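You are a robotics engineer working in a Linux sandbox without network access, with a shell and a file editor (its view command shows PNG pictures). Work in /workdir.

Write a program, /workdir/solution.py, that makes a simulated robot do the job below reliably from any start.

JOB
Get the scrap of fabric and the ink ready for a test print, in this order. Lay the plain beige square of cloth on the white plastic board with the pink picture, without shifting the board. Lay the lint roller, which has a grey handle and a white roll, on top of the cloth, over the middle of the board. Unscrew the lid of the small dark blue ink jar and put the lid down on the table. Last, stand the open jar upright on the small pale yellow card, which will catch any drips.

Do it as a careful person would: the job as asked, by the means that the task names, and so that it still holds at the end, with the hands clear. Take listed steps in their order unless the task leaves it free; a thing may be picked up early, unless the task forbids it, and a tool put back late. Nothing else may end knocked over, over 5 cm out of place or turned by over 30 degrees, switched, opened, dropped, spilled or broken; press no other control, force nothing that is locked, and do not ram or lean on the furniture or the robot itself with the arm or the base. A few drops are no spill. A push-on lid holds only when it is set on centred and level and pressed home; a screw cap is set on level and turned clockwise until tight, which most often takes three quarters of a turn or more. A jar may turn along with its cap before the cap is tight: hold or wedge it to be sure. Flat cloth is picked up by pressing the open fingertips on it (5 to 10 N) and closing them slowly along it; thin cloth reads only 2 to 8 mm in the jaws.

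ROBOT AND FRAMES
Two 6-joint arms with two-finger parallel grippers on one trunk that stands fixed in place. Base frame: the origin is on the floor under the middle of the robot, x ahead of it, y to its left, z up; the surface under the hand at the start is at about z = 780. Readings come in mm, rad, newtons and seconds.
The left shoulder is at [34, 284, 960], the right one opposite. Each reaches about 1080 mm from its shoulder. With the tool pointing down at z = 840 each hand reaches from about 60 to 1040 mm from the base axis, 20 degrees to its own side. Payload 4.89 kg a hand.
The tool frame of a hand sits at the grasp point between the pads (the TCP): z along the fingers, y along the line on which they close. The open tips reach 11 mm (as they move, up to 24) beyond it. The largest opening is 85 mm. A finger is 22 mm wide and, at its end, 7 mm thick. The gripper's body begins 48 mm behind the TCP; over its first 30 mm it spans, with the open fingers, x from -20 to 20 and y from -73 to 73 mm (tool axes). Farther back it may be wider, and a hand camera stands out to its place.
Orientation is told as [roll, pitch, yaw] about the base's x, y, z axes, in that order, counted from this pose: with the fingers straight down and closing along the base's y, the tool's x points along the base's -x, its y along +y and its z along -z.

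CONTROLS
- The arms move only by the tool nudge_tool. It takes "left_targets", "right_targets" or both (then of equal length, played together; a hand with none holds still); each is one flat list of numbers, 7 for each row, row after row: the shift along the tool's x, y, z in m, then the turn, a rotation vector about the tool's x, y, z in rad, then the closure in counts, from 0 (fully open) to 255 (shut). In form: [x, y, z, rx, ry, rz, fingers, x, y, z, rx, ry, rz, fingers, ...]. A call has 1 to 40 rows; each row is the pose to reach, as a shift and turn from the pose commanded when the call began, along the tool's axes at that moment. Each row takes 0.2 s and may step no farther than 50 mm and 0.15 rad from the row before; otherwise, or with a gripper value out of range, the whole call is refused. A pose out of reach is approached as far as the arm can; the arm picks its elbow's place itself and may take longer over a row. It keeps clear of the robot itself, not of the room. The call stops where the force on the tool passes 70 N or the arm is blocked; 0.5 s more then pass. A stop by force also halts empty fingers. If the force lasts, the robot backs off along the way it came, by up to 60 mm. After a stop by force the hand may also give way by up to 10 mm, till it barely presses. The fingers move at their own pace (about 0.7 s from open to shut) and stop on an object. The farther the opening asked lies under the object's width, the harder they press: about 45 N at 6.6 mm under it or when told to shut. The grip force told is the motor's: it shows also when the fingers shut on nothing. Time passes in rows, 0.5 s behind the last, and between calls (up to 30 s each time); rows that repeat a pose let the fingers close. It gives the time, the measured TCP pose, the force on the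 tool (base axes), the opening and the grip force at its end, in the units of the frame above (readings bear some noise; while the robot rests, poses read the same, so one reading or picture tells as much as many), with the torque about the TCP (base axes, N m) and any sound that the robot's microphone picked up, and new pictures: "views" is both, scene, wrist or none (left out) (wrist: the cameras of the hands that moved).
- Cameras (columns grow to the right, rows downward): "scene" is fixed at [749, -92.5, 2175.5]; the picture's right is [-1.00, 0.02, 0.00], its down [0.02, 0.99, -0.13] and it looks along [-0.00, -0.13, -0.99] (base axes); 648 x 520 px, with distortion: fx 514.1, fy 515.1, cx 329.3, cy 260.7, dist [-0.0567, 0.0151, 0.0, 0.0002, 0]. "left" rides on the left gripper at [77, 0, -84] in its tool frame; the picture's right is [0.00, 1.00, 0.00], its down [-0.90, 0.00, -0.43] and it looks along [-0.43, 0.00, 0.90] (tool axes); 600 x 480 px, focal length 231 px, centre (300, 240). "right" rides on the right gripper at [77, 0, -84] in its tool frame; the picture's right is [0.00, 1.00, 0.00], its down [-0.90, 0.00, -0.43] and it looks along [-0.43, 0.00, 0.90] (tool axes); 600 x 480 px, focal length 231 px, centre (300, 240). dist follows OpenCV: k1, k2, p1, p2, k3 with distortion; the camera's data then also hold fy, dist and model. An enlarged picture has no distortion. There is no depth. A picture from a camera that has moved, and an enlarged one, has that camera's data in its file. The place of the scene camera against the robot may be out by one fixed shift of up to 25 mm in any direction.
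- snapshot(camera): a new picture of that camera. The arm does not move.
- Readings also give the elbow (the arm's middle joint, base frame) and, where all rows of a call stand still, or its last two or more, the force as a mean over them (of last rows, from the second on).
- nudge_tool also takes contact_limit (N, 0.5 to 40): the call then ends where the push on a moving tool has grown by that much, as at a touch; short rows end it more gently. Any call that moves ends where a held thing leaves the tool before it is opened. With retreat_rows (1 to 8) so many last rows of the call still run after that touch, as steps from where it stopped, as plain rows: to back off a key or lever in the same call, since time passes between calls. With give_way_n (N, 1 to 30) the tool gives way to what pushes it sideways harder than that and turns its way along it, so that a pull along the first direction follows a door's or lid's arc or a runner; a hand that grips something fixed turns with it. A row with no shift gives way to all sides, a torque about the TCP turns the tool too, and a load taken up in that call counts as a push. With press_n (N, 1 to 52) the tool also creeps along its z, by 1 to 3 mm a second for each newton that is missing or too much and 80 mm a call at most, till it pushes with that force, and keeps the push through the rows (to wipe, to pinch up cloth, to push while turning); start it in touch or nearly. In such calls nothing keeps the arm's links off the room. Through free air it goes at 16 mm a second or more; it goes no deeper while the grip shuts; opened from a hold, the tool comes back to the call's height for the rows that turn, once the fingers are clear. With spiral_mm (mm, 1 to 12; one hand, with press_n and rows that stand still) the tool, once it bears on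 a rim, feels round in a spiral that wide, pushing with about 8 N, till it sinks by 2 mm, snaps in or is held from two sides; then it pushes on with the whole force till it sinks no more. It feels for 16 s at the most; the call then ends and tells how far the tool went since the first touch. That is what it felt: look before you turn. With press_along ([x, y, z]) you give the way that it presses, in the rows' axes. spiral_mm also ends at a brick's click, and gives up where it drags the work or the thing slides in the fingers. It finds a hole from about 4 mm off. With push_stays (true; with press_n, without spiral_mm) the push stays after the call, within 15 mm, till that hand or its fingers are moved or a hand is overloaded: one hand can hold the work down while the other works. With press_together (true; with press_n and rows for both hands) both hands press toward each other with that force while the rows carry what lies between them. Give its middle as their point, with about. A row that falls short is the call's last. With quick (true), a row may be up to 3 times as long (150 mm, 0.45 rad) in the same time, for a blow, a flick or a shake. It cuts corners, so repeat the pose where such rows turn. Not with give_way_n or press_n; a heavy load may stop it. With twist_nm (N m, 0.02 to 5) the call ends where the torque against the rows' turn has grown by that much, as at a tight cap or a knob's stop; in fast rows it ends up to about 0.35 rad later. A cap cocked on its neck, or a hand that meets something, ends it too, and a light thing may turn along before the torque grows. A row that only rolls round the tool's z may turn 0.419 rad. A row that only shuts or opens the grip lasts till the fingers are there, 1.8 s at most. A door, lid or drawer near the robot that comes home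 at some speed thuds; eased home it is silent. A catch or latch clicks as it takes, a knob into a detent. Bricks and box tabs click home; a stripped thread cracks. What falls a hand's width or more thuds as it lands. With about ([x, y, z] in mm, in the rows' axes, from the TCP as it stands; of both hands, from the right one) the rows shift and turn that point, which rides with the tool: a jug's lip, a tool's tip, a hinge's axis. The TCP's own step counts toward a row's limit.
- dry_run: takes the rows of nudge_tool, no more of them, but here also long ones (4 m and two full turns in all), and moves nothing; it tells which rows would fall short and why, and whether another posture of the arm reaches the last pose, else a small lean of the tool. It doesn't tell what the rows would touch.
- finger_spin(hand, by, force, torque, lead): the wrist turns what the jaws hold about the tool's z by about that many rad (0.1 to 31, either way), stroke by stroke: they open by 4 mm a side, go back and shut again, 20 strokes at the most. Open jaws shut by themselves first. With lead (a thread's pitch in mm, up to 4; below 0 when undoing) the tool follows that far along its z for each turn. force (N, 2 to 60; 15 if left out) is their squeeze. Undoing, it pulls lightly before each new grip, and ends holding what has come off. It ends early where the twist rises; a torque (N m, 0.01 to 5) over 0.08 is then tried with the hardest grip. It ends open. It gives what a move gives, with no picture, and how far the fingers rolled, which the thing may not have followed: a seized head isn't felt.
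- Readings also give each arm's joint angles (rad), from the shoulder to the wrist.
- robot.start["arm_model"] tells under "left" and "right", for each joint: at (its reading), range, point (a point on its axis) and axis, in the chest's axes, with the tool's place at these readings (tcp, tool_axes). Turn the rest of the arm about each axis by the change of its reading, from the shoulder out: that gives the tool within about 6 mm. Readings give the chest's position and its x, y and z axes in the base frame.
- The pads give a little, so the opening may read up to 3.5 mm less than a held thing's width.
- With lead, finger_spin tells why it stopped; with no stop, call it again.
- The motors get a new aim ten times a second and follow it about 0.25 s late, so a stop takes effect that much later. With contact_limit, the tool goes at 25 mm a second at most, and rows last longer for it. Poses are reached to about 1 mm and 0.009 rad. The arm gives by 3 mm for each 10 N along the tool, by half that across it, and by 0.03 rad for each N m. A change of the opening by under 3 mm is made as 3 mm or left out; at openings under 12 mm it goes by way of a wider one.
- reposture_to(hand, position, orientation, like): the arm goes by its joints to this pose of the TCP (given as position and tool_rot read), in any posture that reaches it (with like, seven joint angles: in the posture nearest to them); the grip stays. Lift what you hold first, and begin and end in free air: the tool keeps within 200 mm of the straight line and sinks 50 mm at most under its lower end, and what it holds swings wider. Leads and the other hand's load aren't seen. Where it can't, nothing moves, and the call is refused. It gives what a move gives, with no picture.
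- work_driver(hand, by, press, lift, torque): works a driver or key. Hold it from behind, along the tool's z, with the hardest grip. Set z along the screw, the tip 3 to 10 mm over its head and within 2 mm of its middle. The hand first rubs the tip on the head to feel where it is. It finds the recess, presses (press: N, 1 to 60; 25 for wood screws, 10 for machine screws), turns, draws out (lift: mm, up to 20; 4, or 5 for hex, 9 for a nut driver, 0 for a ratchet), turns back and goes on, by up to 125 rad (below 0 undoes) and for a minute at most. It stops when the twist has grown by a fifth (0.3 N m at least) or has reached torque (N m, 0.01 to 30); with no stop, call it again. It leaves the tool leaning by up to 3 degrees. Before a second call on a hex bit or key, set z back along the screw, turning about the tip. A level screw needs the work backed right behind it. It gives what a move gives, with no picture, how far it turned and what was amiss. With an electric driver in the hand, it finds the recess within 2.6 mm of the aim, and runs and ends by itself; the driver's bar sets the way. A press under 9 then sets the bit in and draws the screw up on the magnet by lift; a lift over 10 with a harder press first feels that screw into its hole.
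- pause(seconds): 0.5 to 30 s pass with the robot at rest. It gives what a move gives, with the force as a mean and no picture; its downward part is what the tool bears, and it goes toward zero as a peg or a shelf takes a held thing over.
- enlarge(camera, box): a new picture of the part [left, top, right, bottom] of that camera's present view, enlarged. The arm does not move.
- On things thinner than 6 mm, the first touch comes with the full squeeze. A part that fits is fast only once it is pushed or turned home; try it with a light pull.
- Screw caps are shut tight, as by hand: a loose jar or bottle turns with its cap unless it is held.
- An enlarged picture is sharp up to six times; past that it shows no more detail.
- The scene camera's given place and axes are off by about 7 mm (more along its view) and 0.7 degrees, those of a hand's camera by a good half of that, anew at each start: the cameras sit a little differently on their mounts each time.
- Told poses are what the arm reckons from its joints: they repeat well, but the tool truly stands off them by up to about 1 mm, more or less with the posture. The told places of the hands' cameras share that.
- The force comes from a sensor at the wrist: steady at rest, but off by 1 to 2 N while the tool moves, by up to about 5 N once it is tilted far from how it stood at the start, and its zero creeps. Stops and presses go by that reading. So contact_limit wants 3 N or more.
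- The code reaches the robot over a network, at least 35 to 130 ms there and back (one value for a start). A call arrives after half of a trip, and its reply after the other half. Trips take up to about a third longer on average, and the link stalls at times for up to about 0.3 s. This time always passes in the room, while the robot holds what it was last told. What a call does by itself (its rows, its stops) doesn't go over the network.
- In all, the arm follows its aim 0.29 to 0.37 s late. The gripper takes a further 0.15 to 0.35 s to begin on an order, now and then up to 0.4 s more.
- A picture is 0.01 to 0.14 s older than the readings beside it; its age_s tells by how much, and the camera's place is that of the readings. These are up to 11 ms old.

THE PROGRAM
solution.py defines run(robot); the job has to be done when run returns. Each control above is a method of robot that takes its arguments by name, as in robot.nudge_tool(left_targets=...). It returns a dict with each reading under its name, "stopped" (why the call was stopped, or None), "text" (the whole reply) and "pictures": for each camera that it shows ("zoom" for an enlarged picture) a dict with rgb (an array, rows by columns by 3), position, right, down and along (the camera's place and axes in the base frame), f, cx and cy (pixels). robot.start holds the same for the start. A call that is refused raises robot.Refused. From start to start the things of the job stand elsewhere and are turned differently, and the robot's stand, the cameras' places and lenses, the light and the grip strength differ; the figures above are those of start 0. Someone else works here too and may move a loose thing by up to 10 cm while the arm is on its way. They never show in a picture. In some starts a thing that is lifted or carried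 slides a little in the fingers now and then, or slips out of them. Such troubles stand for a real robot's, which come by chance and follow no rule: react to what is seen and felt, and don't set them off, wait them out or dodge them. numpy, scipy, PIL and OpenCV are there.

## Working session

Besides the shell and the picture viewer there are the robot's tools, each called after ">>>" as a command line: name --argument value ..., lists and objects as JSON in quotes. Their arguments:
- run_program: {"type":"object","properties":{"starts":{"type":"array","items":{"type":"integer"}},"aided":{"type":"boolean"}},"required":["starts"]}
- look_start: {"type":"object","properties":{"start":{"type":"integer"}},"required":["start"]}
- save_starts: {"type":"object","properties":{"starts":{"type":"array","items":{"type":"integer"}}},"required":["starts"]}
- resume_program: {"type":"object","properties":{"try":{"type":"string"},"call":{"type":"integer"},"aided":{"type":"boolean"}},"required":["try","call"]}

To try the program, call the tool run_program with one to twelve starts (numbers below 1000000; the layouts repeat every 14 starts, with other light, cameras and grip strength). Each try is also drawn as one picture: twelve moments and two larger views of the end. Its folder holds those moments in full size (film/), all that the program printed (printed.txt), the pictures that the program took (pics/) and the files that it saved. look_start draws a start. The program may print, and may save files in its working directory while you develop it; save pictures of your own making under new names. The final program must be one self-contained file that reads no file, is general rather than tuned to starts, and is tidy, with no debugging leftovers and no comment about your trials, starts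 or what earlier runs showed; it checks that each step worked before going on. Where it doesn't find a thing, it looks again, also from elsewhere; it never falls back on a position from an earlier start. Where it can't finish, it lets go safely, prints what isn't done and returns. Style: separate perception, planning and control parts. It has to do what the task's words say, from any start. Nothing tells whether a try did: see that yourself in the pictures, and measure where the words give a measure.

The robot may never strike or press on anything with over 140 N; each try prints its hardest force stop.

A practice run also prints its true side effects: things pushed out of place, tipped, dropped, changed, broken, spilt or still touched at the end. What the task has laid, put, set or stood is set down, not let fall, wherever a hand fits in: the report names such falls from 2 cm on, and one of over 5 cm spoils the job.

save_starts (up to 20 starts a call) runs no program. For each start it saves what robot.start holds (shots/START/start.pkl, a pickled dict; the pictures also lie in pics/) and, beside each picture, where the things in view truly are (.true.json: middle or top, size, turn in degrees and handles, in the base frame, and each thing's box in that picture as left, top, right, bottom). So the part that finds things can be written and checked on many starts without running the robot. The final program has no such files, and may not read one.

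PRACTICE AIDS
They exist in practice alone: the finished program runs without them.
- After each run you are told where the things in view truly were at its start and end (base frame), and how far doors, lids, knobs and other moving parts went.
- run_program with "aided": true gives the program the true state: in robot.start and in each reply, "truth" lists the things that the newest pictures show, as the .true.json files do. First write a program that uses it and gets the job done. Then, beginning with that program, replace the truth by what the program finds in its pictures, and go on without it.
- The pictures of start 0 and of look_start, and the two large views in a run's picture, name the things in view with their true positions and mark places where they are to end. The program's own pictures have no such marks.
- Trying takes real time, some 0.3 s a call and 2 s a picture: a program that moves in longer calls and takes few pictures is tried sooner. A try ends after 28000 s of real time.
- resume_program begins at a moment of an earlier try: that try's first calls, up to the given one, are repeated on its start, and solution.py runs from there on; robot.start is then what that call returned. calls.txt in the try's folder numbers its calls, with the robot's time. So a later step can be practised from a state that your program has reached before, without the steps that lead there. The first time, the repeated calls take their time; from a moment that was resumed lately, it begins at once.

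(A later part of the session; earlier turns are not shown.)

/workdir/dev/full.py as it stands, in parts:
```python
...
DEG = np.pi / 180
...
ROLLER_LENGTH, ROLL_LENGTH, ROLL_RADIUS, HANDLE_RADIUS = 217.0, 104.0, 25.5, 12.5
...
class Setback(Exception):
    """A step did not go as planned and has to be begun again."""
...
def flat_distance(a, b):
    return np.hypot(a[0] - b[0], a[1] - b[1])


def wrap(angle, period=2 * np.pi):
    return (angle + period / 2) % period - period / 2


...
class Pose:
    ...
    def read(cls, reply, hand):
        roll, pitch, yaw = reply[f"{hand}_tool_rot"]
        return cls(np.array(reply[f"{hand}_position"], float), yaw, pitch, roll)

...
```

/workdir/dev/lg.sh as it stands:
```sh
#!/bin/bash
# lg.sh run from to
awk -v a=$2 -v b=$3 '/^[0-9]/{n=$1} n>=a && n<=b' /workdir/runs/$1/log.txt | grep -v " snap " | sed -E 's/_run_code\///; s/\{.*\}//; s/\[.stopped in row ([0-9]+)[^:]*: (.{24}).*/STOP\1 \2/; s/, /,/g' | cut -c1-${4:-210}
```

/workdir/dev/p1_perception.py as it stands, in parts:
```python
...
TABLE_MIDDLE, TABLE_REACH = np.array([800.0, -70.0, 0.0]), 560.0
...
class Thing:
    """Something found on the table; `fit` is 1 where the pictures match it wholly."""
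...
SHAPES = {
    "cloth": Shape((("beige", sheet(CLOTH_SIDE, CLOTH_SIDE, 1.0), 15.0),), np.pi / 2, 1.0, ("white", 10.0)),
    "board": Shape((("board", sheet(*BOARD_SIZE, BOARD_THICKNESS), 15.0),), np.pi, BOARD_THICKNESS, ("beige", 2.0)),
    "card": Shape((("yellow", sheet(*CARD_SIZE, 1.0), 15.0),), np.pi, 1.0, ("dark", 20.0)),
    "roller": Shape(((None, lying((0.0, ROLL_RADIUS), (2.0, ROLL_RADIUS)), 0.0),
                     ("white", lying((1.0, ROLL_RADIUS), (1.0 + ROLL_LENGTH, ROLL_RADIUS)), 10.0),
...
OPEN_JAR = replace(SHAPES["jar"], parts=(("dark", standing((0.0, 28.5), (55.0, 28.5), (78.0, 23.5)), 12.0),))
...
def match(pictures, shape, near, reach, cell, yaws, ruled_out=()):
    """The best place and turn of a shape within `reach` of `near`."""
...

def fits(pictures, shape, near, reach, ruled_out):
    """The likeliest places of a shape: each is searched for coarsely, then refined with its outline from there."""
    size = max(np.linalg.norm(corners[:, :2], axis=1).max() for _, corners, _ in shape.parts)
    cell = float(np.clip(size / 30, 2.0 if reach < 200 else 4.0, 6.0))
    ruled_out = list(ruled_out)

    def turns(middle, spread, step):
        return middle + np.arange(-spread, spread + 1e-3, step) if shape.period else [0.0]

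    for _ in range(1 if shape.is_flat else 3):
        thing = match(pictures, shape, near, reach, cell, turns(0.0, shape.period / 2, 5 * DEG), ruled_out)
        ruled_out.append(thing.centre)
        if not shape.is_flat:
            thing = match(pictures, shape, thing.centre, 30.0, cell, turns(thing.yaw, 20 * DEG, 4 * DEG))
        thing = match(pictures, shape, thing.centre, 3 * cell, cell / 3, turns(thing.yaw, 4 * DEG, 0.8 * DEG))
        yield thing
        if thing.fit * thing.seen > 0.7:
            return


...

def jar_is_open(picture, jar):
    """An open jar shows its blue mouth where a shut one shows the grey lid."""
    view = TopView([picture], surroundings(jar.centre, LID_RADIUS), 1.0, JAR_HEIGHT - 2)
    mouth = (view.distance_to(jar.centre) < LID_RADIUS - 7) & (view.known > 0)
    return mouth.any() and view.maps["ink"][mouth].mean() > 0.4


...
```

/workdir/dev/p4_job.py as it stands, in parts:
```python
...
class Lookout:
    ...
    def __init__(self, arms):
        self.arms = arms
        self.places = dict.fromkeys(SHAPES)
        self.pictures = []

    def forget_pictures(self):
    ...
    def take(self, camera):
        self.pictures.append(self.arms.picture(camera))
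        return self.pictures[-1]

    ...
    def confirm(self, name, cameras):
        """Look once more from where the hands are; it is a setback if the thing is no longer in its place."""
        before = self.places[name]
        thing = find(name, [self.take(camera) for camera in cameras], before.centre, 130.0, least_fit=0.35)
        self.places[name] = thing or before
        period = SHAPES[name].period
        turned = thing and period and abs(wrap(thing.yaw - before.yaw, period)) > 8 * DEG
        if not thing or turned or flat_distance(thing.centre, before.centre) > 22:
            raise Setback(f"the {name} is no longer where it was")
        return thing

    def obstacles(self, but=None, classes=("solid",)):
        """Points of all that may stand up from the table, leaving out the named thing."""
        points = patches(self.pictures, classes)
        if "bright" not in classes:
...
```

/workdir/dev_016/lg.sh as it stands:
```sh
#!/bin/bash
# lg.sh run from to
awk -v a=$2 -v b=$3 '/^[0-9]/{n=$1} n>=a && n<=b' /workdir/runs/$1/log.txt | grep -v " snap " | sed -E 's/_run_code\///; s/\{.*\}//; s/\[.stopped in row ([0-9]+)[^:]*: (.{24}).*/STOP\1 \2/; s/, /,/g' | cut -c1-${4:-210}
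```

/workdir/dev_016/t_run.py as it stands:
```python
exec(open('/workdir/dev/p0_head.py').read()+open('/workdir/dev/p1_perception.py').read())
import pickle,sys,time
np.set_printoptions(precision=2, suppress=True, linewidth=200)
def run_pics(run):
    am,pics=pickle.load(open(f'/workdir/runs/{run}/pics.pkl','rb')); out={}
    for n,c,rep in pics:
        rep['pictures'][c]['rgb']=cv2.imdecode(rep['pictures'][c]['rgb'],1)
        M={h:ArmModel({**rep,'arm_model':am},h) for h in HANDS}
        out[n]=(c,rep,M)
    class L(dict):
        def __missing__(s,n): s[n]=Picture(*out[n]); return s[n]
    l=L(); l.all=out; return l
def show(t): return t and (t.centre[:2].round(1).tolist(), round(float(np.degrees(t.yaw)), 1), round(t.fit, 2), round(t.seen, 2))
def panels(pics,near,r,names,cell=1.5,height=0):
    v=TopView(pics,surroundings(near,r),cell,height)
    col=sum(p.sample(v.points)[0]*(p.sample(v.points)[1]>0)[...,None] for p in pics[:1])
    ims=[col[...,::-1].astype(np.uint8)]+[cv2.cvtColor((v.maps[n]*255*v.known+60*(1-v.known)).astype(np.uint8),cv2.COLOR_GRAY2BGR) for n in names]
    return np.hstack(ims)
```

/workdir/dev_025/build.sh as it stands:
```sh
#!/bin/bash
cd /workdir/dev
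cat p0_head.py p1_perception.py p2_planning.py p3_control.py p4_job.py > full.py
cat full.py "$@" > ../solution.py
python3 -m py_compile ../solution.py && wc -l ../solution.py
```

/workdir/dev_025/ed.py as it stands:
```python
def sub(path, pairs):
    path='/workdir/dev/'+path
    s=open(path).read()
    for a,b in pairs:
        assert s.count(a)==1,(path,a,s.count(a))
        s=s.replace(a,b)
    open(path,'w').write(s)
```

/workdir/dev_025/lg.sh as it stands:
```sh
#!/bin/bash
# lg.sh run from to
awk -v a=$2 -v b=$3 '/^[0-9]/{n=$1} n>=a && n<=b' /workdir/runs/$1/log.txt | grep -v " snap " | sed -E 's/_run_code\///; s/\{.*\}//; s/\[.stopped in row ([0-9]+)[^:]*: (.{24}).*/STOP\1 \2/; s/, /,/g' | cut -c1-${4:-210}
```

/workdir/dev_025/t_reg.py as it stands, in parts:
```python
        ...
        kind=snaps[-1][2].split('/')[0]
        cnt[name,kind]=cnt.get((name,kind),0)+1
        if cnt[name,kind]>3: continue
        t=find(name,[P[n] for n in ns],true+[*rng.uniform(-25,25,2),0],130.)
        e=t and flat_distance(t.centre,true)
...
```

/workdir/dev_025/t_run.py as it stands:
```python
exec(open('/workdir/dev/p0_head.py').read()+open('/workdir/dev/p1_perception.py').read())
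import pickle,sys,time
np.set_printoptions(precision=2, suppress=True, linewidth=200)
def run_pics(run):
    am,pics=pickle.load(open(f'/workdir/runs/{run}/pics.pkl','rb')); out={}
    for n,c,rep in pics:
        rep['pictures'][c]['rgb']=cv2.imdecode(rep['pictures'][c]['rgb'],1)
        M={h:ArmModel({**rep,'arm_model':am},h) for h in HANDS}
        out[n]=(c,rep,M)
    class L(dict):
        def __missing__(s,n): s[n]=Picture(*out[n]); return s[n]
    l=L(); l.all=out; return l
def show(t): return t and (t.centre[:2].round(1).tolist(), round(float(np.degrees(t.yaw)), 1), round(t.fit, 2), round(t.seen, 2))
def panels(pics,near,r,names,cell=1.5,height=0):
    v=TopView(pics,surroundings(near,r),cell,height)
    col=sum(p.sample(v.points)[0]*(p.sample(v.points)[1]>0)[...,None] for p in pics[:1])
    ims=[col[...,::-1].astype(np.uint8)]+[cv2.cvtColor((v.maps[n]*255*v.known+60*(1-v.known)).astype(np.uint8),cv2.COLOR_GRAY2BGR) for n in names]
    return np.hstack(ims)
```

```bash
cd /workdir; cat > /tmp/d.py <<'EOF'
import sys; sys.path.insert(0,'/workdir/dev')
exec(open('/workdir/dev/t_run.py').read()); exec(open('/workdir/dev/p2_planning.py').read())
P=run_pics('027_start499999')
near=np.array([1091,-80,0.])
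rows=[]
for n in (61,67,34):
    if n==34: near=np.array([1064,-137,0.])
    raw=cv2.resize(P.all[n][1]['pictures']['right']['rgb'][...,::-1],(400,320))
    rows.append(np.hstack([raw,panels([P[n]],near,240,['white','grey'],1.5,ROLL_RADIUS)]))
    print(n,P[n].position,[show(t) for t in fits([P[n]],SHAPES['roller'],near,130.,[])])
    for reach in (25,): print('   local',show(match([P[n]],SHAPES['roller'],near,reach,2.0,np.arange(145,170,2)*DEG)))
cv2.imwrite('/tmp/d.png',np.vstack(rows))
EOF
python3 /tmp/d.py
```

```text
61 [858.3 -51.6 955.1] [([1127.3, -42.5], 108.0, 0.32, 0.96), ([1057.6, -96.5], 61.6, 0.41, 0.84), ([981.4, -34.2], -20.0, 0.35, 0.99)]
   local ([1094.1, -76.9], 159.0, 0.55, 1.0)
67 [858.3 -48.  955.7] [([1055.4, -95.1], 59.2, 0.41, 0.84), ([1125.3, -43.3], 104.8, 0.31, 0.96), ([1197.5, 22.9], -191.2, 0.49, 0.67)]
   local ([1096.2, -76.8], 159.0, 0.54, 1.0)
34 [ 952.5  -78.6 1000.4] [([1078.5, -137.0], 153.4, 0.86, 1.0)]
   local ([1077.7, -137.3], 153.0, 0.86, 1.0)
```

View /tmp/d.png

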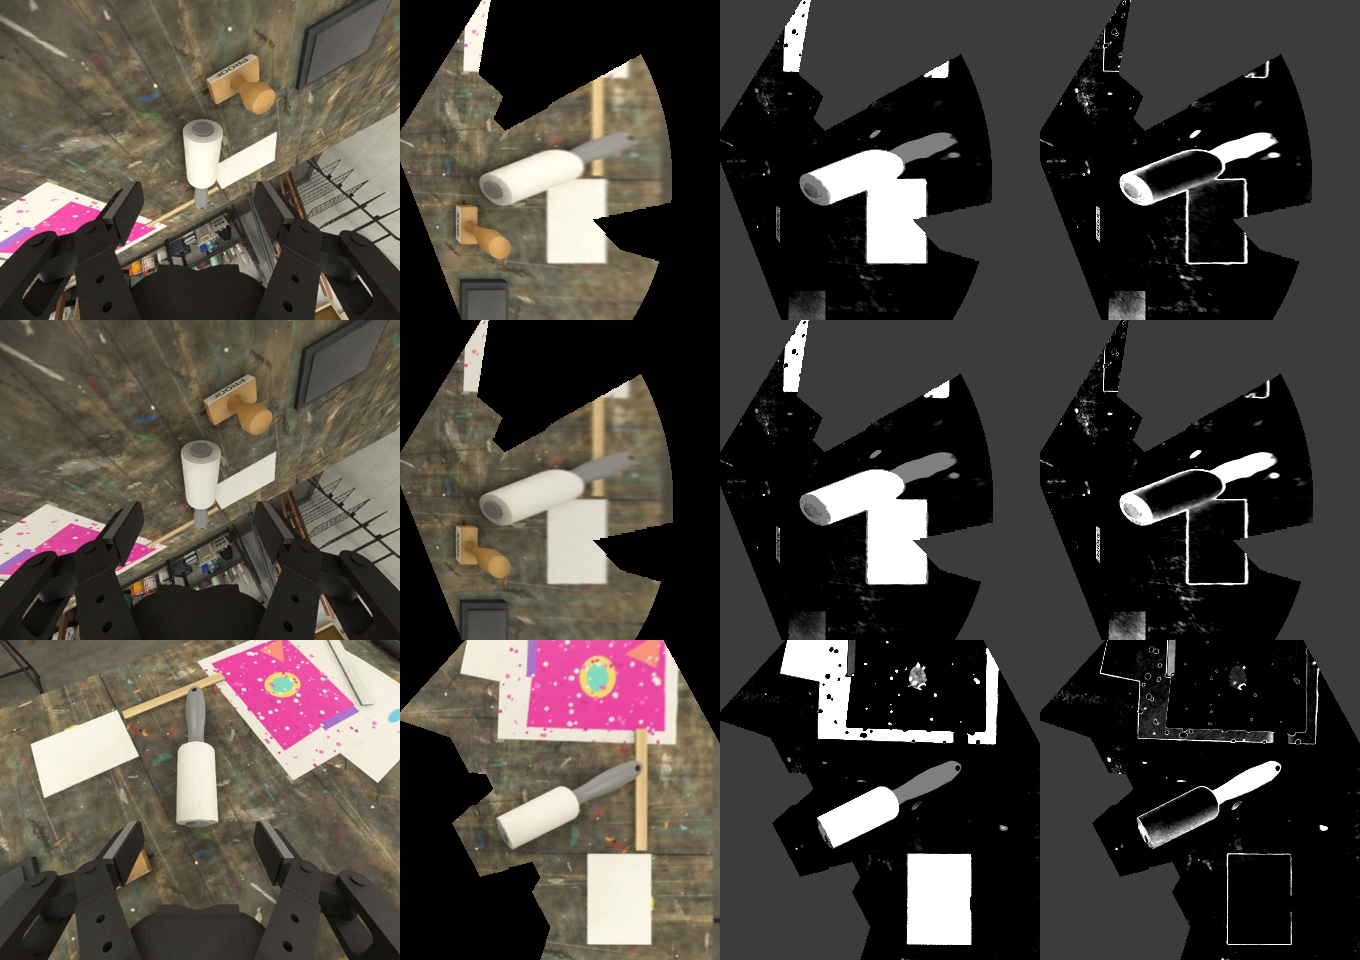

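```bash
cd /workdir/dev; python3 t_reg.py roller,jar '01*' '02*' > /tmp/reg_before.txt 2>&1 &
sleep 3; python3 - <<'EOF'
from ed import sub
sub('p1_perception.py',[('''    """The likeliest places of a shape: each is searched for coarsely, then refined with its outline from there."""
''','''    """The likeliest places of a shape: each is searched for coarsely, then refined with its outline from there.

    A body that stands up may be mistaken for its neighbours, so it gets three searches and one right at `near`.
    """
'''),('''    ruled_out = list(ruled_out)

    def turns''','''    tried = []

    def turns'''),
('''    for _ in range(1 if shape.is_flat else 3):
        thing = match(pictures, shape, near, reach, cell, turns(0.0, shape.period / 2, 5 * DEG), ruled_out)
        ruled_out.append(thing.centre)
''','''    for radius, skipped in [(reach, tried)] if shape.is_flat else [(reach, tried)] * 3 + [(15.0, [])]:
        thing = match(pictures, shape, near, radius, cell, turns(0.0, shape.period / 2, 5 * DEG), [*ruled_out, *skipped])
        tried.append(thing.centre)
''')])
EOF
./build.sh dbg.py; awk 'length>120' full.py; python3 /tmp/d.py; python3 t_reg.py roller,jar '01*' '02*' > /tmp/reg_after.txt 2>&1; wait; cat /tmp/reg_before.txt; echo; cat /tmp/reg_after.txt
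```

```text
1331 ../solution.py
        thing = match(pictures, shape, near, radius, cell, turns(0.0, shape.period / 2, 5 * DEG), [*ruled_out, *skipped])
61 [858.3 -51.6 955.1] [([1127.3, -42.5], 108.0, 0.32, 0.96), ([1057.6, -96.5], 61.6, 0.41, 0.84), ([981.4, -34.2], -20.0, 0.35, 0.99), ([1058.4, -96.9], 62.8, 0.41, 0.83)]
   local ([1094.1, -76.9], 159.0, 0.55, 1.0)
67 [858.3 -48.  955.7] [([1055.4, -95.1], 59.2, 0.41, 0.84), ([1125.3, -43.3], 104.8, 0.31, 0.96), ([1197.5, 22.9], -191.2, 0.49, 0.67), ([1058.5, -95.7], 62.0, 0.41, 0.83)]
   local ([1096.2, -76.8], 159.0, 0.54, 1.0)
34 [ 952.5  -78.6 1000.4] [([1078.5, -137.0], 153.4, 0.86, 1.0)]
   local ([1077.7, -137.3], 153.0, 0.86, 1.0)
010_start3 [35] roller confirm ([963.9, -87.6], -27.4, 0.53, 0.98) ([1072.0, -136.0, 806.0], 153.0, 0, None) 118
010_start3 [45] roller confirm ([960.4, -84.7], -27.8, 0.52, 0.96) ([1072.0, -136.0, 806.0], 153.0, 0, None) 123
010_start3 [53] roller confirm ([1121.8, -117.2], 186.2, 0.6, 0.67) ([1072.0, -136.0, 806.0], 153.0, 0, None) 53
014_start21 [53] roller confirm ([708.1, -272.5], 175.0, 0.55, 0.99) ([716.0, -271.0, 806.0], 176.0, 0, None) 8
014_start25 [32] roller look_at ([871.7, -174.2], -16.6, 0.88, 1.0) ([857.0, -169.0, 806.0], -16.0, 0, None) 16
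014_start25 [34] roller confirm ([871.7, -178.2], -15.8, 0.85, 0.99) ([857.0, -169.0, 806.0], -16.0, 0, None) 17
014_start26 [34] roller confirm ([1021.8, -162.1], -6.8, 0.86, 1.0) ([985.0, -144.0, 806.0], -8.0, 0, None) 41
015_start21 [37] roller lay_roller None ([1031.0, -284.0, 806.0], 175.0, 0, None) None
015_start27 [39] roller lay_roller None ([722.0, -64.0, 806.0], 28.0, 0, None) None
015_start28 [37] roller lay_roller ([1024.6, -227.9], -165.8, 0.58, 0.68) ([997.0, -229.0, 806.0], -167.0, 0, None) 28
015_start29 [37] roller lay_roller ([818.8, -255.1], 104.2, 0.91, 0.66) ([814.0, -227.0, 806.0], 106.0, 0, None) 29
015_start30 [36] roller lay_roller ([986.3, -140.0], 47.4, 0.6, 0.33) ([929.0, -205.0, 806.0], -58.0, 0, None) 87
015_start30 [48] roller lay_roller ([990.2, -293.0], 118.4, 0.83, 0.65) ([939.0, -191.0, 806.0], -62.0, 36, None) 114
015_start32 [37] roller lay_roller ([980.4, -239.5], 169.2, 0.88, 0.66) ([949.0, -235.0, 806.0], 169.0, 0, None) 32
015_start33 [34] roller confirm ([988.9, -200.0], 26.6, 0.81, 1.0) ([975.0, -207.0, 806.0], 26.0, 0, None) 16
015_start33 [37] roller lay_roller None ([975.0, -207.0, 806.0], 26.0, 0, None) None
015_start34 [34] roller confirm ([951.4, -214.6], -128.4, 0.58, 1.0) ([950.0, -216.0, 806.0], -128.0, 0, None) 2
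015_start34 [37] roller lay_roller ([950.0, -215.3], -129.2, 0.51, 0.54) ([950.0, -216.0, 806.0], -128.0, 0, None) 1
015_start35 [39] roller lay_roller None ([1031.0, -284.0, 806.0], 175.0, 0, None) None
015_start36 [36] roller lay_roller None ([829.0, -173.0, 806.0], -15.0, 0, None) None
015_start37 [36] roller lay_roller None ([914.0, -292.0, 806.0], -5.0, 0, None) None
015_start38 [37] roller lay_roller ([950.4, -191.8], -155.0, 0.94, 0.65) ([925.0, -209.0, 806.0], -153.0, 0, None) 31
015_start38 [63] roller lay_roller ([976.5, -166.1], -147.6, 0.91, 0.71) ([960.0, -192.0, 806.0], -152.0, 0, None) 31
015_start38 [78] roller lay_roller None ([837.0, -188.0, 806.0], -150.0, 0, None) None
024_start499999 [21] roller look_at ([1180.9, -120.0], 135.8, 0.67, 1.0) ([1197.0, -122.0, 806.0], 138.0, 36, None) 16
024_start499999 [25] roller look_at ([1180.7, -119.0], 135.2, 0.68, 1.0) ([1197.0, -122.0, 806.0], 138.0, 36, None) 17
026_start499999 [34] roller confirm ([1080.6, -141.2], 152.6, 0.58, 1.0) ([1072.0, -136.0, 806.0], 153.0, 0, None) 10
027_start499999 [61] roller confirm None ([1099.0, -78.0, 806.0], 159.0, 18, None) None
('roller', 'look_at') 144 miss 0 err med/max 5.7 16.5 fit min/med 0.61 0.85 seen min 0.88 along 3.6 4.3
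('roller', 'confirm') 71 miss 1 err med/max 7.0 122.8 fit min/med 0.52 0.85 seen min 0.67 along -2.9 22.5
('jar', 'look_at') 135 miss 0 err med/max 3.9 10.1 fit min/med 0.67 0.82 seen min 1.0 along 0.3 3.6
('jar', 'confirm') 135 miss 0 err med/max 5.1 12.3 fit min/med 0.65 0.78 seen min 0.42 along -1.3 3.6
('roller', 'lay_roller') 15 miss 7 err med/max 30.7 114.1 fit min/med 0.51 0.86 seen min 0.33 along -21.7 51.2
('jar', 'move_upright') 27 miss 0 err med/max 5.5 11.5 fit min/med 0.62 0.75 seen min 0.62 along -5.0 2.6

010_start3 [35] roller confirm ([963.9, -87.6], -27.4, 0.53, 0.98) ([1072.0, -136.0, 806.0], 153.0, 0, None) 118
010_start3 [45] roller confirm ([960.4, -84.7], -27.8, 0.52, 0.96) ([1072.0, -136.0, 806.0], 153.0, 0, None) 123
010_start3 [53] roller confirm ([1082.7, -200.9], 121.0, 0.61, 0.68) ([1072.0, -136.0, 806.0], 153.0, 0, None) 66
014_start21 [53] roller confirm ([708.1, -272.5], 175.0, 0.55, 0.99) ([716.0, -271.0, 806.0], 176.0, 0, None) 8
014_start25 [32] roller look_at ([871.7, -174.2], -16.6, 0.88, 1.0) ([857.0, -169.0, 806.0], -16.0, 0, None) 16
014_start25 [34] roller confirm ([871.7, -178.2], -15.8, 0.85, 0.99) ([857.0, -169.0, 806.0], -16.0, 0, None) 17
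014_start26 [34] roller confirm ([1021.8, -162.1], -6.8, 0.86, 1.0) ([985.0, -144.0, 806.0], -8.0, 0, None) 41
015_start21 [37] roller lay_roller None ([1031.0, -284.0, 806.0], 175.0, 0, None) None
015_start27 [39] roller lay_roller None ([722.0, -64.0, 806.0], 28.0, 0, None) None
015_start28 [37] roller lay_roller ([1024.6, -227.9], -165.8, 0.58, 0.68) ([997.0, -229.0, 806.0], -167.0, 0, None) 28
015_start29 [37] roller lay_roller ([818.8, -255.1], 104.2, 0.91, 0.66) ([814.0, -227.0, 806.0], 106.0, 0, None) 29
015_start30 [36] roller lay_roller ([986.3, -140.0], 47.4, 0.6, 0.33) ([929.0, -205.0, 806.0], -58.0, 0, None) 87
015_start30 [48] roller lay_roller ([990.2, -293.0], 118.4, 0.83, 0.65) ([939.0, -191.0, 806.0], -62.0, 36, None) 114
015_start32 [37] roller lay_roller ([980.4, -239.5], 169.2, 0.88, 0.66) ([949.0, -235.0, 806.0], 169.0, 0, None) 32
015_start33 [34] roller confirm ([988.9, -200.0], 26.6, 0.81, 1.0) ([975.0, -207.0, 806.0], 26.0, 0, None) 16
015_start33 [37] roller lay_roller None ([975.0, -207.0, 806.0], 26.0, 0, None) None
015_start34 [34] roller confirm ([951.4, -214.6], -128.4, 0.58, 1.0) ([950.0, -216.0, 806.0], -128.0, 0, None) 2
015_start34 [37] roller lay_roller ([950.0, -215.3], -129.2, 0.51, 0.54) ([950.0, -216.0, 806.0], -128.0, 0, None) 1
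015_start35 [39] roller lay_roller None ([1031.0, -284.0, 806.0], 175.0, 0, None) None
015_start36 [36] roller lay_roller None ([829.0, -173.0, 806.0], -15.0, 0, None) None
015_start37 [36] roller lay_roller None ([914.0, -292.0, 806.0], -5.0, 0, None) None
015_start38 [37] roller lay_roller ([946.3, -192.3], -154.2, 0.95, 0.65) ([925.0, -209.0, 806.0], -153.0, 0, None) 27
015_start38 [63] roller lay_roller ([976.5, -166.1], -147.6, 0.91, 0.71) ([960.0, -192.0, 806.0], -152.0, 0, None) 31
015_start38 [78] roller lay_roller None ([837.0, -188.0, 806.0], -150.0, 0, None) None
024_start499999 [21] roller look_at ([1180.9, -120.0], 135.8, 0.67, 1.0) ([1197.0, -122.0, 806.0], 138.0, 36, None) 16
024_start499999 [25] roller look_at ([1180.7, -119.0], 135.2, 0.68, 1.0) ([1197.0, -122.0, 806.0], 138.0, 36, None) 17
026_start499999 [34] roller confirm ([1080.5, -141.3], 152.6, 0.58, 1.0) ([1072.0, -136.0, 806.0], 153.0, 0, None) 10
027_start499999 [61] roller confirm ([1102.2, -79.5], 159.2, 0.56, 1.0) ([1099.0, -78.0, 806.0], 159.0, 18, None) 3
('roller', 'look_at') 144 miss 0 err med/max 5.7 16.5 fit min/med 0.61 0.85 seen min 0.88 along 3.6 4.3
('roller', 'confirm') 71 miss 0 err med/max 6.8 122.8 fit min/med 0.52 0.85 seen min 0.68 along -3.0 22.7
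('jar', 'look_at') 135 miss 0 err med/max 3.9 10.1 fit min/med 0.67 0.82 seen min 1.0 along 0.3 3.6
('jar', 'confirm') 135 miss 0 err med/max 5.0 12.3 fit min/med 0.65 0.78 seen min 0.42 along -1.3 3.6
('roller', 'lay_roller') 15 miss 7 err med/max 29.7 114.1 fit min/med 0.51 0.86 seen min 0.33 along -21.2 51.2
('jar', 'move_upright') 27 miss 0 err med/max 5.5 11.5 fit min/med 0.62 0.75 seen min 0.61 along -4.9 2.6
```

```bash
cd /workdir/dev; python3 - <<'EOF'
s=open('p1_perception.py').read()
a=s.index('def fits('); b=s.index('def jar_is_open')
s=s[:a]+'''def fits(pictures, shape, near, reach, ruled_out, expected):
    """The likeliest places of a shape: each is searched for coarsely, then refined with its outline from there."""
    size = max(np.linalg.norm(corners[:, :2], axis=1).max() for _, corners, _ in shape.parts)
    cell = float(np.clip(size / 30, 2.0 if reach < 200 else 4.0, 6.0))

    def turns(middle, spread, step):
        return middle + np.arange(-spread, spread + 1e-3, step) if shape.period else [0.0]

    def rough_fits():
        tried = list(ruled_out)
        for _ in range(1 if shape.is_flat else 3):
            rough = match(pictures, shape, near, reach, cell, turns(0.0, shape.period / 2, 5 * DEG), tried)
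            tried.append(rough.centre)
            yield rough
        if expected and not shape.is_flat:
            yield expected

    for thing in rough_fits():
        if not shape.is_flat:
            thing = match(pictures, shape, thing.centre, 30.0, cell, turns(thing.yaw, 20 * DEG, 4 * DEG))
        thing = match(pictures, shape, thing.centre, 3 * cell, cell / 3, turns(thing.yaw, 4 * DEG, 0.8 * DEG))
        yield thing
        if thing.fit * thing.seen > 0.7:
            return


def find(name, pictures, near=TABLE_MIDDLE, reach=TABLE_REACH, ruled_out=(), expected=None):
    """The named thing as these pictures show it, or None; a poorer match will do for a thing that is `expected`."""
    shapes = [SHAPES[name], OPEN_JAR] if name == "jar" else [SHAPES[name]]
    groups = [pictures] if shapes[0].is_flat else [[picture] for picture in pictures]
    least_fit, least_seen = 0.35 if expected else 0.5, 0.12 if name == "board" else 0.3
    things = [thing for group, shape in product(groups, shapes)
              for thing in fits(group, shape, near, reach, ruled_out, expected)
              if thing.fit > least_fit and thing.seen > least_seen]
    return max(things, key=lambda thing: thing.fit * np.sqrt(thing.seen), default=None)


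'''+s[b:]
open('p1_perception.py','w').write(s)
from ed import sub
sub('p4_job.py',[('before.centre, 130.0, least_fit=0.35)','before.centre, 130.0, expected=before)')])
sub('t_reg.py',[("t=find(name,[P[n] for n in ns],true+[*rng.uniform(-25,25,2),0],130.)","near=true+[*rng.uniform(-12,12,2),0]; t=find(name,[P[n] for n in ns],near,130.,expected=Thing(near,np.radians((T[2] or 0)+rng.uniform(-3,3))) if kind=='confirm' else None)"),
("        cnt[name,kind]=cnt","        if kind not in ('confirm','look_at'): continue\n        cnt[name,kind]=cnt")])
EOF
./build.sh dbg.py; awk 'length>120' full.py; python3 t_reg.py roller,jar '01*' '02*'
```

```text
1335 ../solution.py
010_start3 [35] roller confirm ([1099.6, -160.7], 150.9, 0.74, 0.79) ([1072.0, -136.0, 806.0], 153.0, 0, None) 37
010_start3 [45] roller confirm ([1119.6, -132.2], 174.0, 0.63, 0.72) ([1072.0, -136.0, 806.0], 153.0, 0, None) 48
010_start3 [53] roller confirm ([1121.0, -127.2], 177.6, 0.63, 0.71) ([1072.0, -136.0, 806.0], 153.0, 0, None) 50
014_start21 [53] roller confirm ([709.1, -272.2], 175.3, 0.55, 0.99) ([716.0, -271.0, 806.0], 176.0, 0, None) 7
014_start25 [32] roller look_at ([872.5, -174.6], -16.6, 0.88, 1.0) ([857.0, -169.0, 806.0], -16.0, 0, None) 16
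014_start25 [34] roller confirm ([872.2, -178.7], -15.8, 0.86, 0.99) ([857.0, -169.0, 806.0], -16.0, 0, None) 18
014_start25 [47] roller look_at ([508.7, -191.5], -14.2, 0.87, 1.0) ([494.0, -187.0, 808.0], -14.0, 1, None) 15
014_start25 [146] roller look_at ([509.2, -190.8], -15.0, 0.87, 1.0) ([494.0, -187.0, 808.0], -14.0, 1, None) 16
014_start26 [34] roller confirm ([1023.3, -162.9], -6.8, 0.85, 1.0) ([985.0, -144.0, 806.0], -8.0, 0, None) 43
015_start34 [34] roller confirm ([951.2, -214.7], -128.4, 0.58, 1.0) ([950.0, -216.0, 806.0], -128.0, 0, None) 2
024_start499999 [21] roller look_at ([1180.3, -118.9], 135.0, 0.67, 1.0) ([1197.0, -122.0, 806.0], 138.0, 36, None) 17
024_start499999 [25] roller look_at ([1181.3, -120.0], 135.8, 0.69, 1.0) ([1197.0, -122.0, 806.0], 138.0, 36, None) 16
026_start499999 [34] roller confirm ([1079.2, -140.5], 152.6, 0.58, 1.0) ([1072.0, -136.0, 806.0], 153.0, 0, None) 9
027_start499999 [61] roller confirm ([1102.3, -79.4], 158.7, 0.56, 1.0) ([1099.0, -78.0, 806.0], 159.0, 18, None) 4
('roller', 'look_at') 144 miss 0 err med/max 5.8 17.0 fit min/med 0.61 0.85 seen min 0.89 along 3.5 4.4
('roller', 'confirm') 71 miss 0 err med/max 7.0 49.8 fit min/med 0.55 0.85 seen min 0.71 along -0.4 12.1
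('jar', 'look_at') 135 miss 0 err med/max 3.9 10.4 fit min/med 0.67 0.82 seen min 1.0 along 0.3 3.6
('jar', 'confirm') 135 miss 0 err med/max 5.0 11.9 fit min/med 0.65 0.78 seen min 0.42 along -1.4 3.5
```

```bash
cd /workdir/dev; python3 - <<'EOF'
from ed import sub
sub('p4_job.py',[('''        """Look once more from where the hands are; it is a setback if the thing is no longer in its place."""
        before = self.places[name]
        thing = find(name, [self.take(camera) for camera in cameras], before.centre, 130.0, expected=before)
        self.places[name] = thing or before
        period = SHAPES[name].period
        turned = thing and period and abs(wrap(thing.yaw - before.yaw, period)) > 8 * DEG
        if not thing or turned or flat_distance(thing.centre, before.centre) > 22:
            raise Setback(f"the {name} is no longer where it was")
        return thing
''','''        """Look once more from where the hands are; it is a setback if the thing is no longer in its place.

        This view can be a poor one, so a place that it has doubted and that then proved right is not doubted again.
        """
        before, doubted = self.places[name], self.doubted.get(name)
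        thing = find(name, [self.take(camera) for camera in cameras], before.centre, 130.0, expected=before)
        if thing and same_place(name, thing, before, 22.0):
            self.places[name] = thing
        elif not (doubted and same_place(name, doubted, before, 12.0)):
            self.places[name], self.doubted[name] = thing or before, before
            raise Setback(f"the {name} is no longer where it was")
        return self.places[name]
'''),('''        self.places = dict.fromkeys(SHAPES)
''','''        self.places = dict.fromkeys(SHAPES)
        self.doubted = {}
''')])
sub('p1_perception.py',[('''def jar_is_open(picture, jar):''','''def same_place(name, one, other, tolerance):
    period = SHAPES[name].period
    turned = period and abs(wrap(one.yaw - other.yaw, period)) > 8 * DEG
    return not turned and flat_distance(one.centre, other.centre) <= tolerance


def jar_is_open(picture, jar):''')])
EOF
./build.sh dbg.py; awk 'length>120' full.py
```

```text
1345 ../solution.py
```

>>> run_program --starts '[499999]' --aided true

```text
start 499999: the program ran to its end; ended at 328 s after 133 calls; force stops 0; side effects: none; picture: runs/028_start499999/film.png
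truly, at the start (base frame, mm): calico square middle [551.0, 259.0, 781.0], its own corners [[396.0, 418.0, 781.0], [394.0, 115.0, 781.0], [697.0, 106.0, 781.0], [699.0, 409.0, 781.0]], 100% lying open; plastic board middle [560.0, -162.0, 781.0], turned -91.0 degrees; lint roller middle [1072.0, -136.0, 806.0], turned 153.0 degrees; ink jar middle [760.0, 69.0, 819.0], turned -90.0 degrees; side table top [854.0, -111.0, 780.0], turned -90.0 degrees; swatch card middle [823.0, 220.0, 781.0], turned -119.0 degrees; ink jar lid middle [760.0, 69.0, 854.0], turned -90.0 degrees; mixing cup middle [916.0, 380.0, 828.0], turned -90.0 degrees
truly, at the end (base frame, mm): calico square middle [551.0, -171.0, 783.0], its own corners [[400.0, -11.0, 782.0], [396.0, -313.0, 782.0], [670.0, -320.0, 782.0], [704.0, -30.0, 782.0]], 100% lying open; plastic board middle [560.0, -162.0, 781.0], turned -91.0 degrees; lint roller middle [556.0, -165.0, 808.0], turned 153.0 degrees; ink jar middle [826.0, 222.0, 820.0], turned -105.0 degrees; side table top [854.0, -111.0, 780.0], turned -90.0 degrees; swatch card middle [823.0, 220.0, 781.0], turned -119.0 degrees; stained rag middle [686.0, -597.0, 788.0], its own corners [[508.0, -538.0, 781.0], [603.0, -758.0, 781.0], [863.0, -640.0, 781.0], [757.0, -429.0, 782.0]], 71% lying open
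The job is done.
```

>>> resume_program --try "026_start499999" --call 39 --aided true

```text
start 499999: the program ran to its end; ended at 625 s after 213 calls; force stops 0; side effects: none; picture: runs/029_start499999/film.png
truly, at the start (base frame, mm): calico square middle [551.0, 259.0, 781.0], its own corners [[396.0, 418.0, 781.0], [394.0, 115.0, 781.0], [697.0, 106.0, 781.0], [699.0, 409.0, 781.0]], 100% lying open; plastic board middle [560.0, -162.0, 781.0], turned -91.0 degrees; lint roller middle [1072.0, -136.0, 806.0], turned 153.0 degrees; ink jar middle [760.0, 69.0, 819.0], turned -90.0 degrees; side table top [854.0, -111.0, 780.0], turned -90.0 degrees; swatch card middle [823.0, 220.0, 781.0], turned -119.0 degrees; ink jar lid middle [760.0, 69.0, 854.0], turned -90.0 degrees; mixing cup middle [916.0, 380.0, 828.0], turned -90.0 degrees
truly, at the end (base frame, mm): calico square middle [558.0, -169.0, 783.0], its own corners [[406.0, -11.0, 782.0], [406.0, -314.0, 782.0], [683.0, -316.0, 787.0], [709.0, -25.0, 782.0]], 100% lying open; plastic board middle [560.0, -162.0, 781.0], turned -91.0 degrees; lint roller middle [555.0, -169.0, 808.0], turned 151.0 degrees; ink jar middle [947.0, -165.0, 819.0], turned 165.0 degrees; side table top [854.0, -111.0, 780.0], turned -90.0 degrees; swatch card middle [823.0, 220.0, 781.0], turned -119.0 degrees; stained rag middle [686.0, -597.0, 788.0], its own corners [[508.0, -538.0, 781.0], [603.0, -758.0, 781.0], [863.0, -640.0, 781.0], [757.0, -429.0, 782.0]], 71% lying open
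Setback (unscrew the lid and put it down): a pose was out of reach
Setback (unscrew the lid and put it down): the jar is no longer where it was
Setback (unscrew the lid and put it down): the jar is no longer where it was
Setback (unscrew the lid and put it down): a pose was out of reach
Setback (unscrew the lid and put it down): a pose was out of reach
Setback (unscrew the lid and put it down): a pose was out of reach
Setback (unscrew the lid and put it down): a pose was out of reach
Setback (unscrew the lid and put it down): a pose was out of reach
Setback (unscrew the lid and put it down): a pose was out of reach
Setback (unscrew the lid and put it down): a pose was out of reach
Not done: unscrew the lid and put it down; stand the jar on the card
```

>>> resume_program --try "027_start499999" --call 53 --aided true

```text
start 499999: the program ran to its end; ended at 608 s after 199 calls; force stops 0; side effects: none; picture: runs/030_start499999/film.png
truly, at the start (base frame, mm): calico square middle [551.0, 259.0, 781.0], its own corners [[396.0, 418.0, 781.0], [394.0, 115.0, 781.0], [697.0, 106.0, 781.0], [699.0, 409.0, 781.0]], 100% lying open; plastic board middle [560.0, -162.0, 781.0], turned -91.0 degrees; lint roller middle [1072.0, -136.0, 806.0], turned 153.0 degrees; ink jar middle [760.0, 69.0, 819.0], turned -90.0 degrees; side table top [854.0, -111.0, 780.0], turned -90.0 degrees; swatch card middle [823.0, 220.0, 781.0], turned -119.0 degrees; ink jar lid middle [760.0, 69.0, 854.0], turned -90.0 degrees; mixing cup middle [916.0, 380.0, 828.0], turned -90.0 degrees
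truly, at the end (base frame, mm): calico square middle [554.0, -170.0, 783.0], its own corners [[402.0, -10.0, 782.0], [399.0, -313.0, 782.0], [679.0, -318.0, 782.0], [705.0, -26.0, 782.0]], 100% lying open; plastic board middle [560.0, -162.0, 781.0], turned -91.0 degrees; lint roller middle [561.0, -164.0, 808.0], turned 161.0 degrees; ink jar middle [827.0, 220.0, 820.0], turned -146.0 degrees; side table top [854.0, -111.0, 780.0], turned -90.0 degrees; swatch card middle [823.0, 220.0, 781.0], turned -119.0 degrees; stained rag middle [686.0, -597.0, 788.0], its own corners [[508.0, -538.0, 781.0], [603.0, -758.0, 781.0], [863.0, -640.0, 781.0], [757.0, -429.0, 782.0]], 71% lying open
Setback (unscrew the lid and put it down): a pose was out of reach
Setback (unscrew the lid and put it down): a pose was out of reach
Setback (unscrew the lid and put it down): a pose was out of reach
Setback (unscrew the lid and put it down): a pose was out of reach
The job is done.
```

```bash
cd /workdir; grep -n -B3 "out of reach" runs/030_start499999/log.txt | grep -v snap | sed -E 's/_run_code\///; s/, /,/g' | cut -c1-330 | head -24; dev/lg.sh 029_start499999 1 60 170 | grep -v "find board\|look_at"
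```

```text
51-37 t=237.3 move_upright/carry/touch_down {'contact_limit': 4.0} |l [832.4,35.9,830.7] rpy[0,0,-10] F[0.0,-0.6,-1.5] w61.5 g46.4 ["stopped in row 10 (left hand): the force on the tool changed by as much as was asked; the commanded pose now lies on the row's line,as far along as the tool got"]
52-38 t=239.2 carry/release/set_jaws  |l [832.5,35.8,831.2] rpy[0,0,-10] F[-0.1,-0.4,0.7] w84.7 g0.0 
53-39 t=240.7 carry/release/withdraw  |l [832.1,36.0,931.1] rpy[0,0,-10] F[0.0,-0.4,0.2] w84.7 g0.0 
54:40 t=245.2 take_lid_off/hold_jar/travel  |r [807.8,-46.2,970.3] rpy[0,0,77] F[-0.9,-3.7,1.1] w85.3 g0.0 ['right hand out of reach,approached as far as the arm can: row 19 (row 19: the arm would meet the other arm; short by 27.0 mm and 0.052 rad)']
--
77-      find jar ['right'] ([862.1,-10.4],0.0,0.62,0.77) ('TRUE',[866.0,9.0,819.0],-110.0,0,None)
78-61 t=298.1 take_lid_off/hold_jar/reach_in {'contact_limit': 8.0} |l [859.6,16.4,816.2] rpy[0,75,80] F[-0.7,-2.0,0.9] w84.7 g0.0 ['hardest press of base,trunk or arm so far: 34 N']
79-62 t=300.2 hold_jar/grip/set_jaws  |l [859.7,16.5,816.6] rpy[0,75,80] F[-0.7,-1.9,0.8] w59.8 g46.2 ['hardest press of base,trunk or arm so far: 34 N']
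80:63 t=301.9 work_through/take_lid_off/unscrew  |r [853.9,-6.7,948.5] rpy[0,0,58] F[0.3,-0.4,0.1] w67.3 g0.1 ['right hand out of reach,approached as far as the arm can: row 4 (row 4: joint 3 at its end (1 is at the shoulder); short by 7.0 mm and 0.052 rad)','hardest press of base,trunk or arm so far: 34 N']
--
107-      find jar ['right'] ([878.4,-27.1],0.0,0.68,0.57) ('TRUE',[880.0,-17.0,819.0],-126.0,0,None)
108-88 t=364.8 take_lid_off/hold_jar/reach_in {'contact_limit': 8.0} |l [872.4,-10.4,817.0] rpy[0,75,80] F[-0.8,-1.8,0.4] w84.3 g0.0 ['hardest press of base,trunk or arm so far: 34 N']
109-89 t=367.1 hold_jar/grip/set_jaws  |l [872.6,-10.2,817.5] rpy[-1,75,79] F[-0.8,-1.6,0.6] w61.5 g46.8 ['hardest press of base,trunk or arm so far: 34 N']
110:90 t=368.6 work_through/take_lid_off/unscrew  |r [867.4,-33.8,947.7] rpy[-1,0,59] F[0.1,-0.2,0.4] w67.3 g0.1 ['right hand out of reach,approached as far as the arm can: row 4 (row 4: joint 3 at its end (1 is at the shoulder); short by 7.0 mm and 0.052 rad)','hardest press of base,trunk or arm so far: 34 N']
--
158-135 t=465.7 work_through/take_lid_off/unscrew  |r [854.1,-62.9,870.1] rpy[0,0,110] F[0.0,0.5,0.1] w52.4 g46.7 ['hardest press of base,trunk or arm so far: 34 N']
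159-136 t=467.9 take_lid_off/unscrew/lid_comes_away {'contact_limit': 9.0} |r [854.3,-63.0,882.2] rpy[1,-1,110] F[0.1,-0.2,0.1] w52.4 g46.5 ['hardest press of base,trunk or arm so far: 34 N']
160-137 t=469.0 work_through/take_lid_off/put_lid_down {'contact_limit': 9.0} |r [854.1,-63.2,891.0] rpy[1,-1,110] F[-0.1,-0.8,-0.4] w52.4 g46.4 ['hardest press of base,trunk or arm so far: 34 N']
161:138 t=470.5 work_through/take_lid_off/put_lid_down  |r [906.7,-94.5,891.5] rpy[0,-1,110] F[-0.6,0.0,-0.2] w52.0 g45.1 ['right hand out of reach,approached as far as the arm can: row 4 (row 4: joint 3 at its end (1 is at the shoulder); short by 7.0 mm and 0.0 rad)','hardest press of base,trunk or arm so far: 34 N']
1 t=101.7 overview/park/travel  |r [400.5,-681.4,1020.1] rpy[0,0,0] F[0.4,0.0,0.6] w85.3 g0.0 
      find cloth ['scene'] ([555.5,-148.5],-3.2,0.93,0.86) ('TRUE',[558.0,-169.0,783.0],None,None,1.0)
      find roller ['scene'] ([1176.2,-105.8],155.8,0.81,1.0) ('TRUE',[1171.0,-123.0,806.0],155.0,0,None)
      find jar ['scene'] ([767.2,86.5],0.0,0.82,1.0) ('TRUE',[760.0,69.0,819.0],-90.0,0,None)
      find card ['scene'] ([830.2,242.9],60.8,0.96,1.0) ('TRUE',[823.0,220.0,781.0],-119.0,0,None)
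      find cloth ['right'] ([547.0,-173.0],-1.8,0.92,0.88) ('TRUE',[558.0,-169.0,783.0],None,None,1.0)
      find roller ['right'] ([1162.7,-124.1],152.4,0.64,1.0) ('TRUE',[1171.0,-123.0,806.0],155.0,0,None)
10 t=125.5 overview/park/travel  |r [398.3,-677.4,1017.9] rpy[0,0,0] F[0.1,0.7,0.6] w85.3 g0.1 
12 t=133.9 draw_roller_nearer/approach/travel  |r [1003.8,-111.8,908.0] rpy[-20,50,168] F[0.6,-0.5,2.4] w85.3 g0.1 
      find roller ['right'] ([1179.0,-121.0],155.0,0.82,1.0) ('TRUE',[1171.0,-123.0,806.0],155.0,0,None)
14 t=136.5 work_through/lay_roller/draw_roller_nearer  |r [1083.1,-93.7,868.0] rpy[-20,50,168] F[0.1,-0.5,2.3] w30.3 g0.1 
15 t=139.1 lay_roller/draw_roller_nearer/touch_down  |r [1083.7,-93.6,851.5] rpy[-20,50,168] F[-0.2,-0.6,2.8] w30.3 g0.0 STOP10 the force on the tool ch
16 t=143.9 lay_roller/draw_roller_nearer/drag  |r [1013.0,-56.6,847.9] rpy[-20,50,167] F[1.6,-0.9,7.4] w30.9 g0.7 
17 t=145.4 work_through/lay_roller/draw_roller_nearer  |r [1012.6,-56.3,880.5] rpy[-20,50,168] F[0.0,-0.6,1.8] w30.3 g0.0 
      find roller ['right'] ([1092.6,-93.1],151.6,0.73,1.0) ('TRUE',[1100.0,-89.0,806.0],152.0,18,None)
      find roller ['right'] ([1092.9,-92.8],151.6,0.74,1.0) ('TRUE',[1100.0,-89.0,806.0],152.0,18,None)
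24 t=168.2 pick_up/approach/travel  |r [952.8,-55.7,902.0] rpy[-22,28,141] F[0.3,0.0,1.3] w85.3 g0.0 
      find roller ['right'] ([1105.6,-89.7],151.6,0.84,1.0) ('TRUE',[1100.0,-89.0,806.0],152.0,18,None)
26 t=169.9 work_through/lay_roller/pick_up  |r [983.0,-52.7,876.8] rpy[-22,28,141] F[0.1,-1.0,1.3] w85.3 g0.0 
27 t=173.4 lay_roller/pick_up/reach_in  |r [1023.0,-50.1,820.0] rpy[-22,28,141] F[0.3,0.1,1.8] w85.3 g0.1 
28 t=175.7 pick_up/grip/set_jaws  |r [1023.5,-50.4,820.7] rpy[-22,28,141] F[0.1,0.0,1.3] w51.7 g46.0 
29 t=179.6 work_through/lay_roller/carry  |r [1011.8,-55.1,935.5] rpy[-22,28,141] F[0.8,0.1,-0.2] w51.7 g45.8 
30 t=188.1 work_through/lay_roller/carry  |r [477.0,-130.8,938.2] rpy[-22,28,141] F[0.4,-0.6,0.2] w51.7 g45.8 
31 t=190.4 work_through/lay_roller/carry  |r [476.8,-128.6,841.3] rpy[-22,28,141] F[-0.6,-0.6,0.4] w51.7 g45.4 
32 t=192.9 lay_roller/carry/touch_down  |r [477.7,-128.6,823.5] rpy[-22,28,141] F[0.4,-0.5,2.0] w51.7 g46.0 STOP10 the force on the tool ch
33 t=194.8 carry/release/set_jaws  |r [476.5,-128.7,823.4] rpy[-22,28,141] F[0.1,-0.4,1.6] w76.5 g0.1 
34 t=196.3 carry/release/withdraw  |r [418.1,-130.7,905.1] rpy[-22,28,141] F[0.0,0.0,1.7] w76.5 g0.0 
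      find roller ['right'] ([546.6,-170.1],150.8,0.83,1.0) ('TRUE',[555.0,-169.0,808.0],151.0,25,None)
      find jar ['right'] ([754.7,64.7],0.0,0.82,1.0) ('TRUE',[760.0,69.0,819.0],-90.0,0,None)
43 t=215.8 approach/park/travel  |r [402.6,-680.2,1015.0] rpy[0,0,0] F[-0.8,0.6,0.5] w85.3 g0.0 
44 t=220.5 pick_up/approach/travel  |l [753.7,63.8,931.2] rpy[0,0,0] F[0.0,0.0,0.8] w85.3 g0.1 
      find jar ['left'] ([757.0,69.0],0.0,0.75,1.0) ('TRUE',[760.0,69.0,819.0],-90.0,0,None)
46 t=221.5 take_lid_off/move_upright/pick_up  |l [757.4,69.7,899.1] rpy[0,0,0] F[0.1,0.1,0.5] w85.3 g0.0 
47 t=225.0 move_upright/pick_up/reach_in  |l [757.0,69.2,830.2] rpy[0,0,0] F[-0.6,-0.2,0.8] w85.3 g0.1 
48 t=227.1 pick_up/grip/set_jaws  |l [757.0,69.2,830.5] rpy[0,0,0] F[-0.2,-0.3,0.9] w61.5 g46.3 
49 t=228.4 take_lid_off/move_upright/carry  |l [756.9,69.3,848.3] rpy[0,0,0] F[0.0,0.0,-1.6] w61.5 g46.7 
50 t=232.4 take_lid_off/move_upright/carry  |l [831.6,35.1,848.7] rpy[0,0,-10] F[-0.5,-0.1,-1.8] w61.5 g46.1 
51 t=235.0 move_upright/carry/touch_down  |l [831.9,35.5,830.8] rpy[0,0,-10] F[-0.1,-0.8,-1.0] w61.5 g46.5 STOP10 the force on the tool ch
52 t=236.6 carry/release/set_jaws  |l [832.0,35.6,830.9] rpy[0,0,-10] F[-0.3,-0.6,0.8] w84.7 g0.0 
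53 t=238.1 carry/release/withdraw  |l [832.2,35.6,930.5] rpy[0,0,-10] F[-0.1,-0.6,0.1] w84.7 g0.1 
54 t=242.6 take_lid_off/hold_jar/travel  |r [808.0,-44.9,969.7] rpy[0,-1,78] F[-2.2,-4.6,1.0] w85.3 g0.1 ['right hand out of reach,approached as far as the arm can: row 1
      find jar ['left'] ([828.5,39.2],0.0,0.76,1.0) ('TRUE',[835.0,36.0,819.0],-100.0,0,None)
60 t=256.5 approach/park/travel  |l [401.7,601.0,1017.4] rpy[0,0,0] F[0.2,-0.6,0.3] w84.7 g0.1 
```

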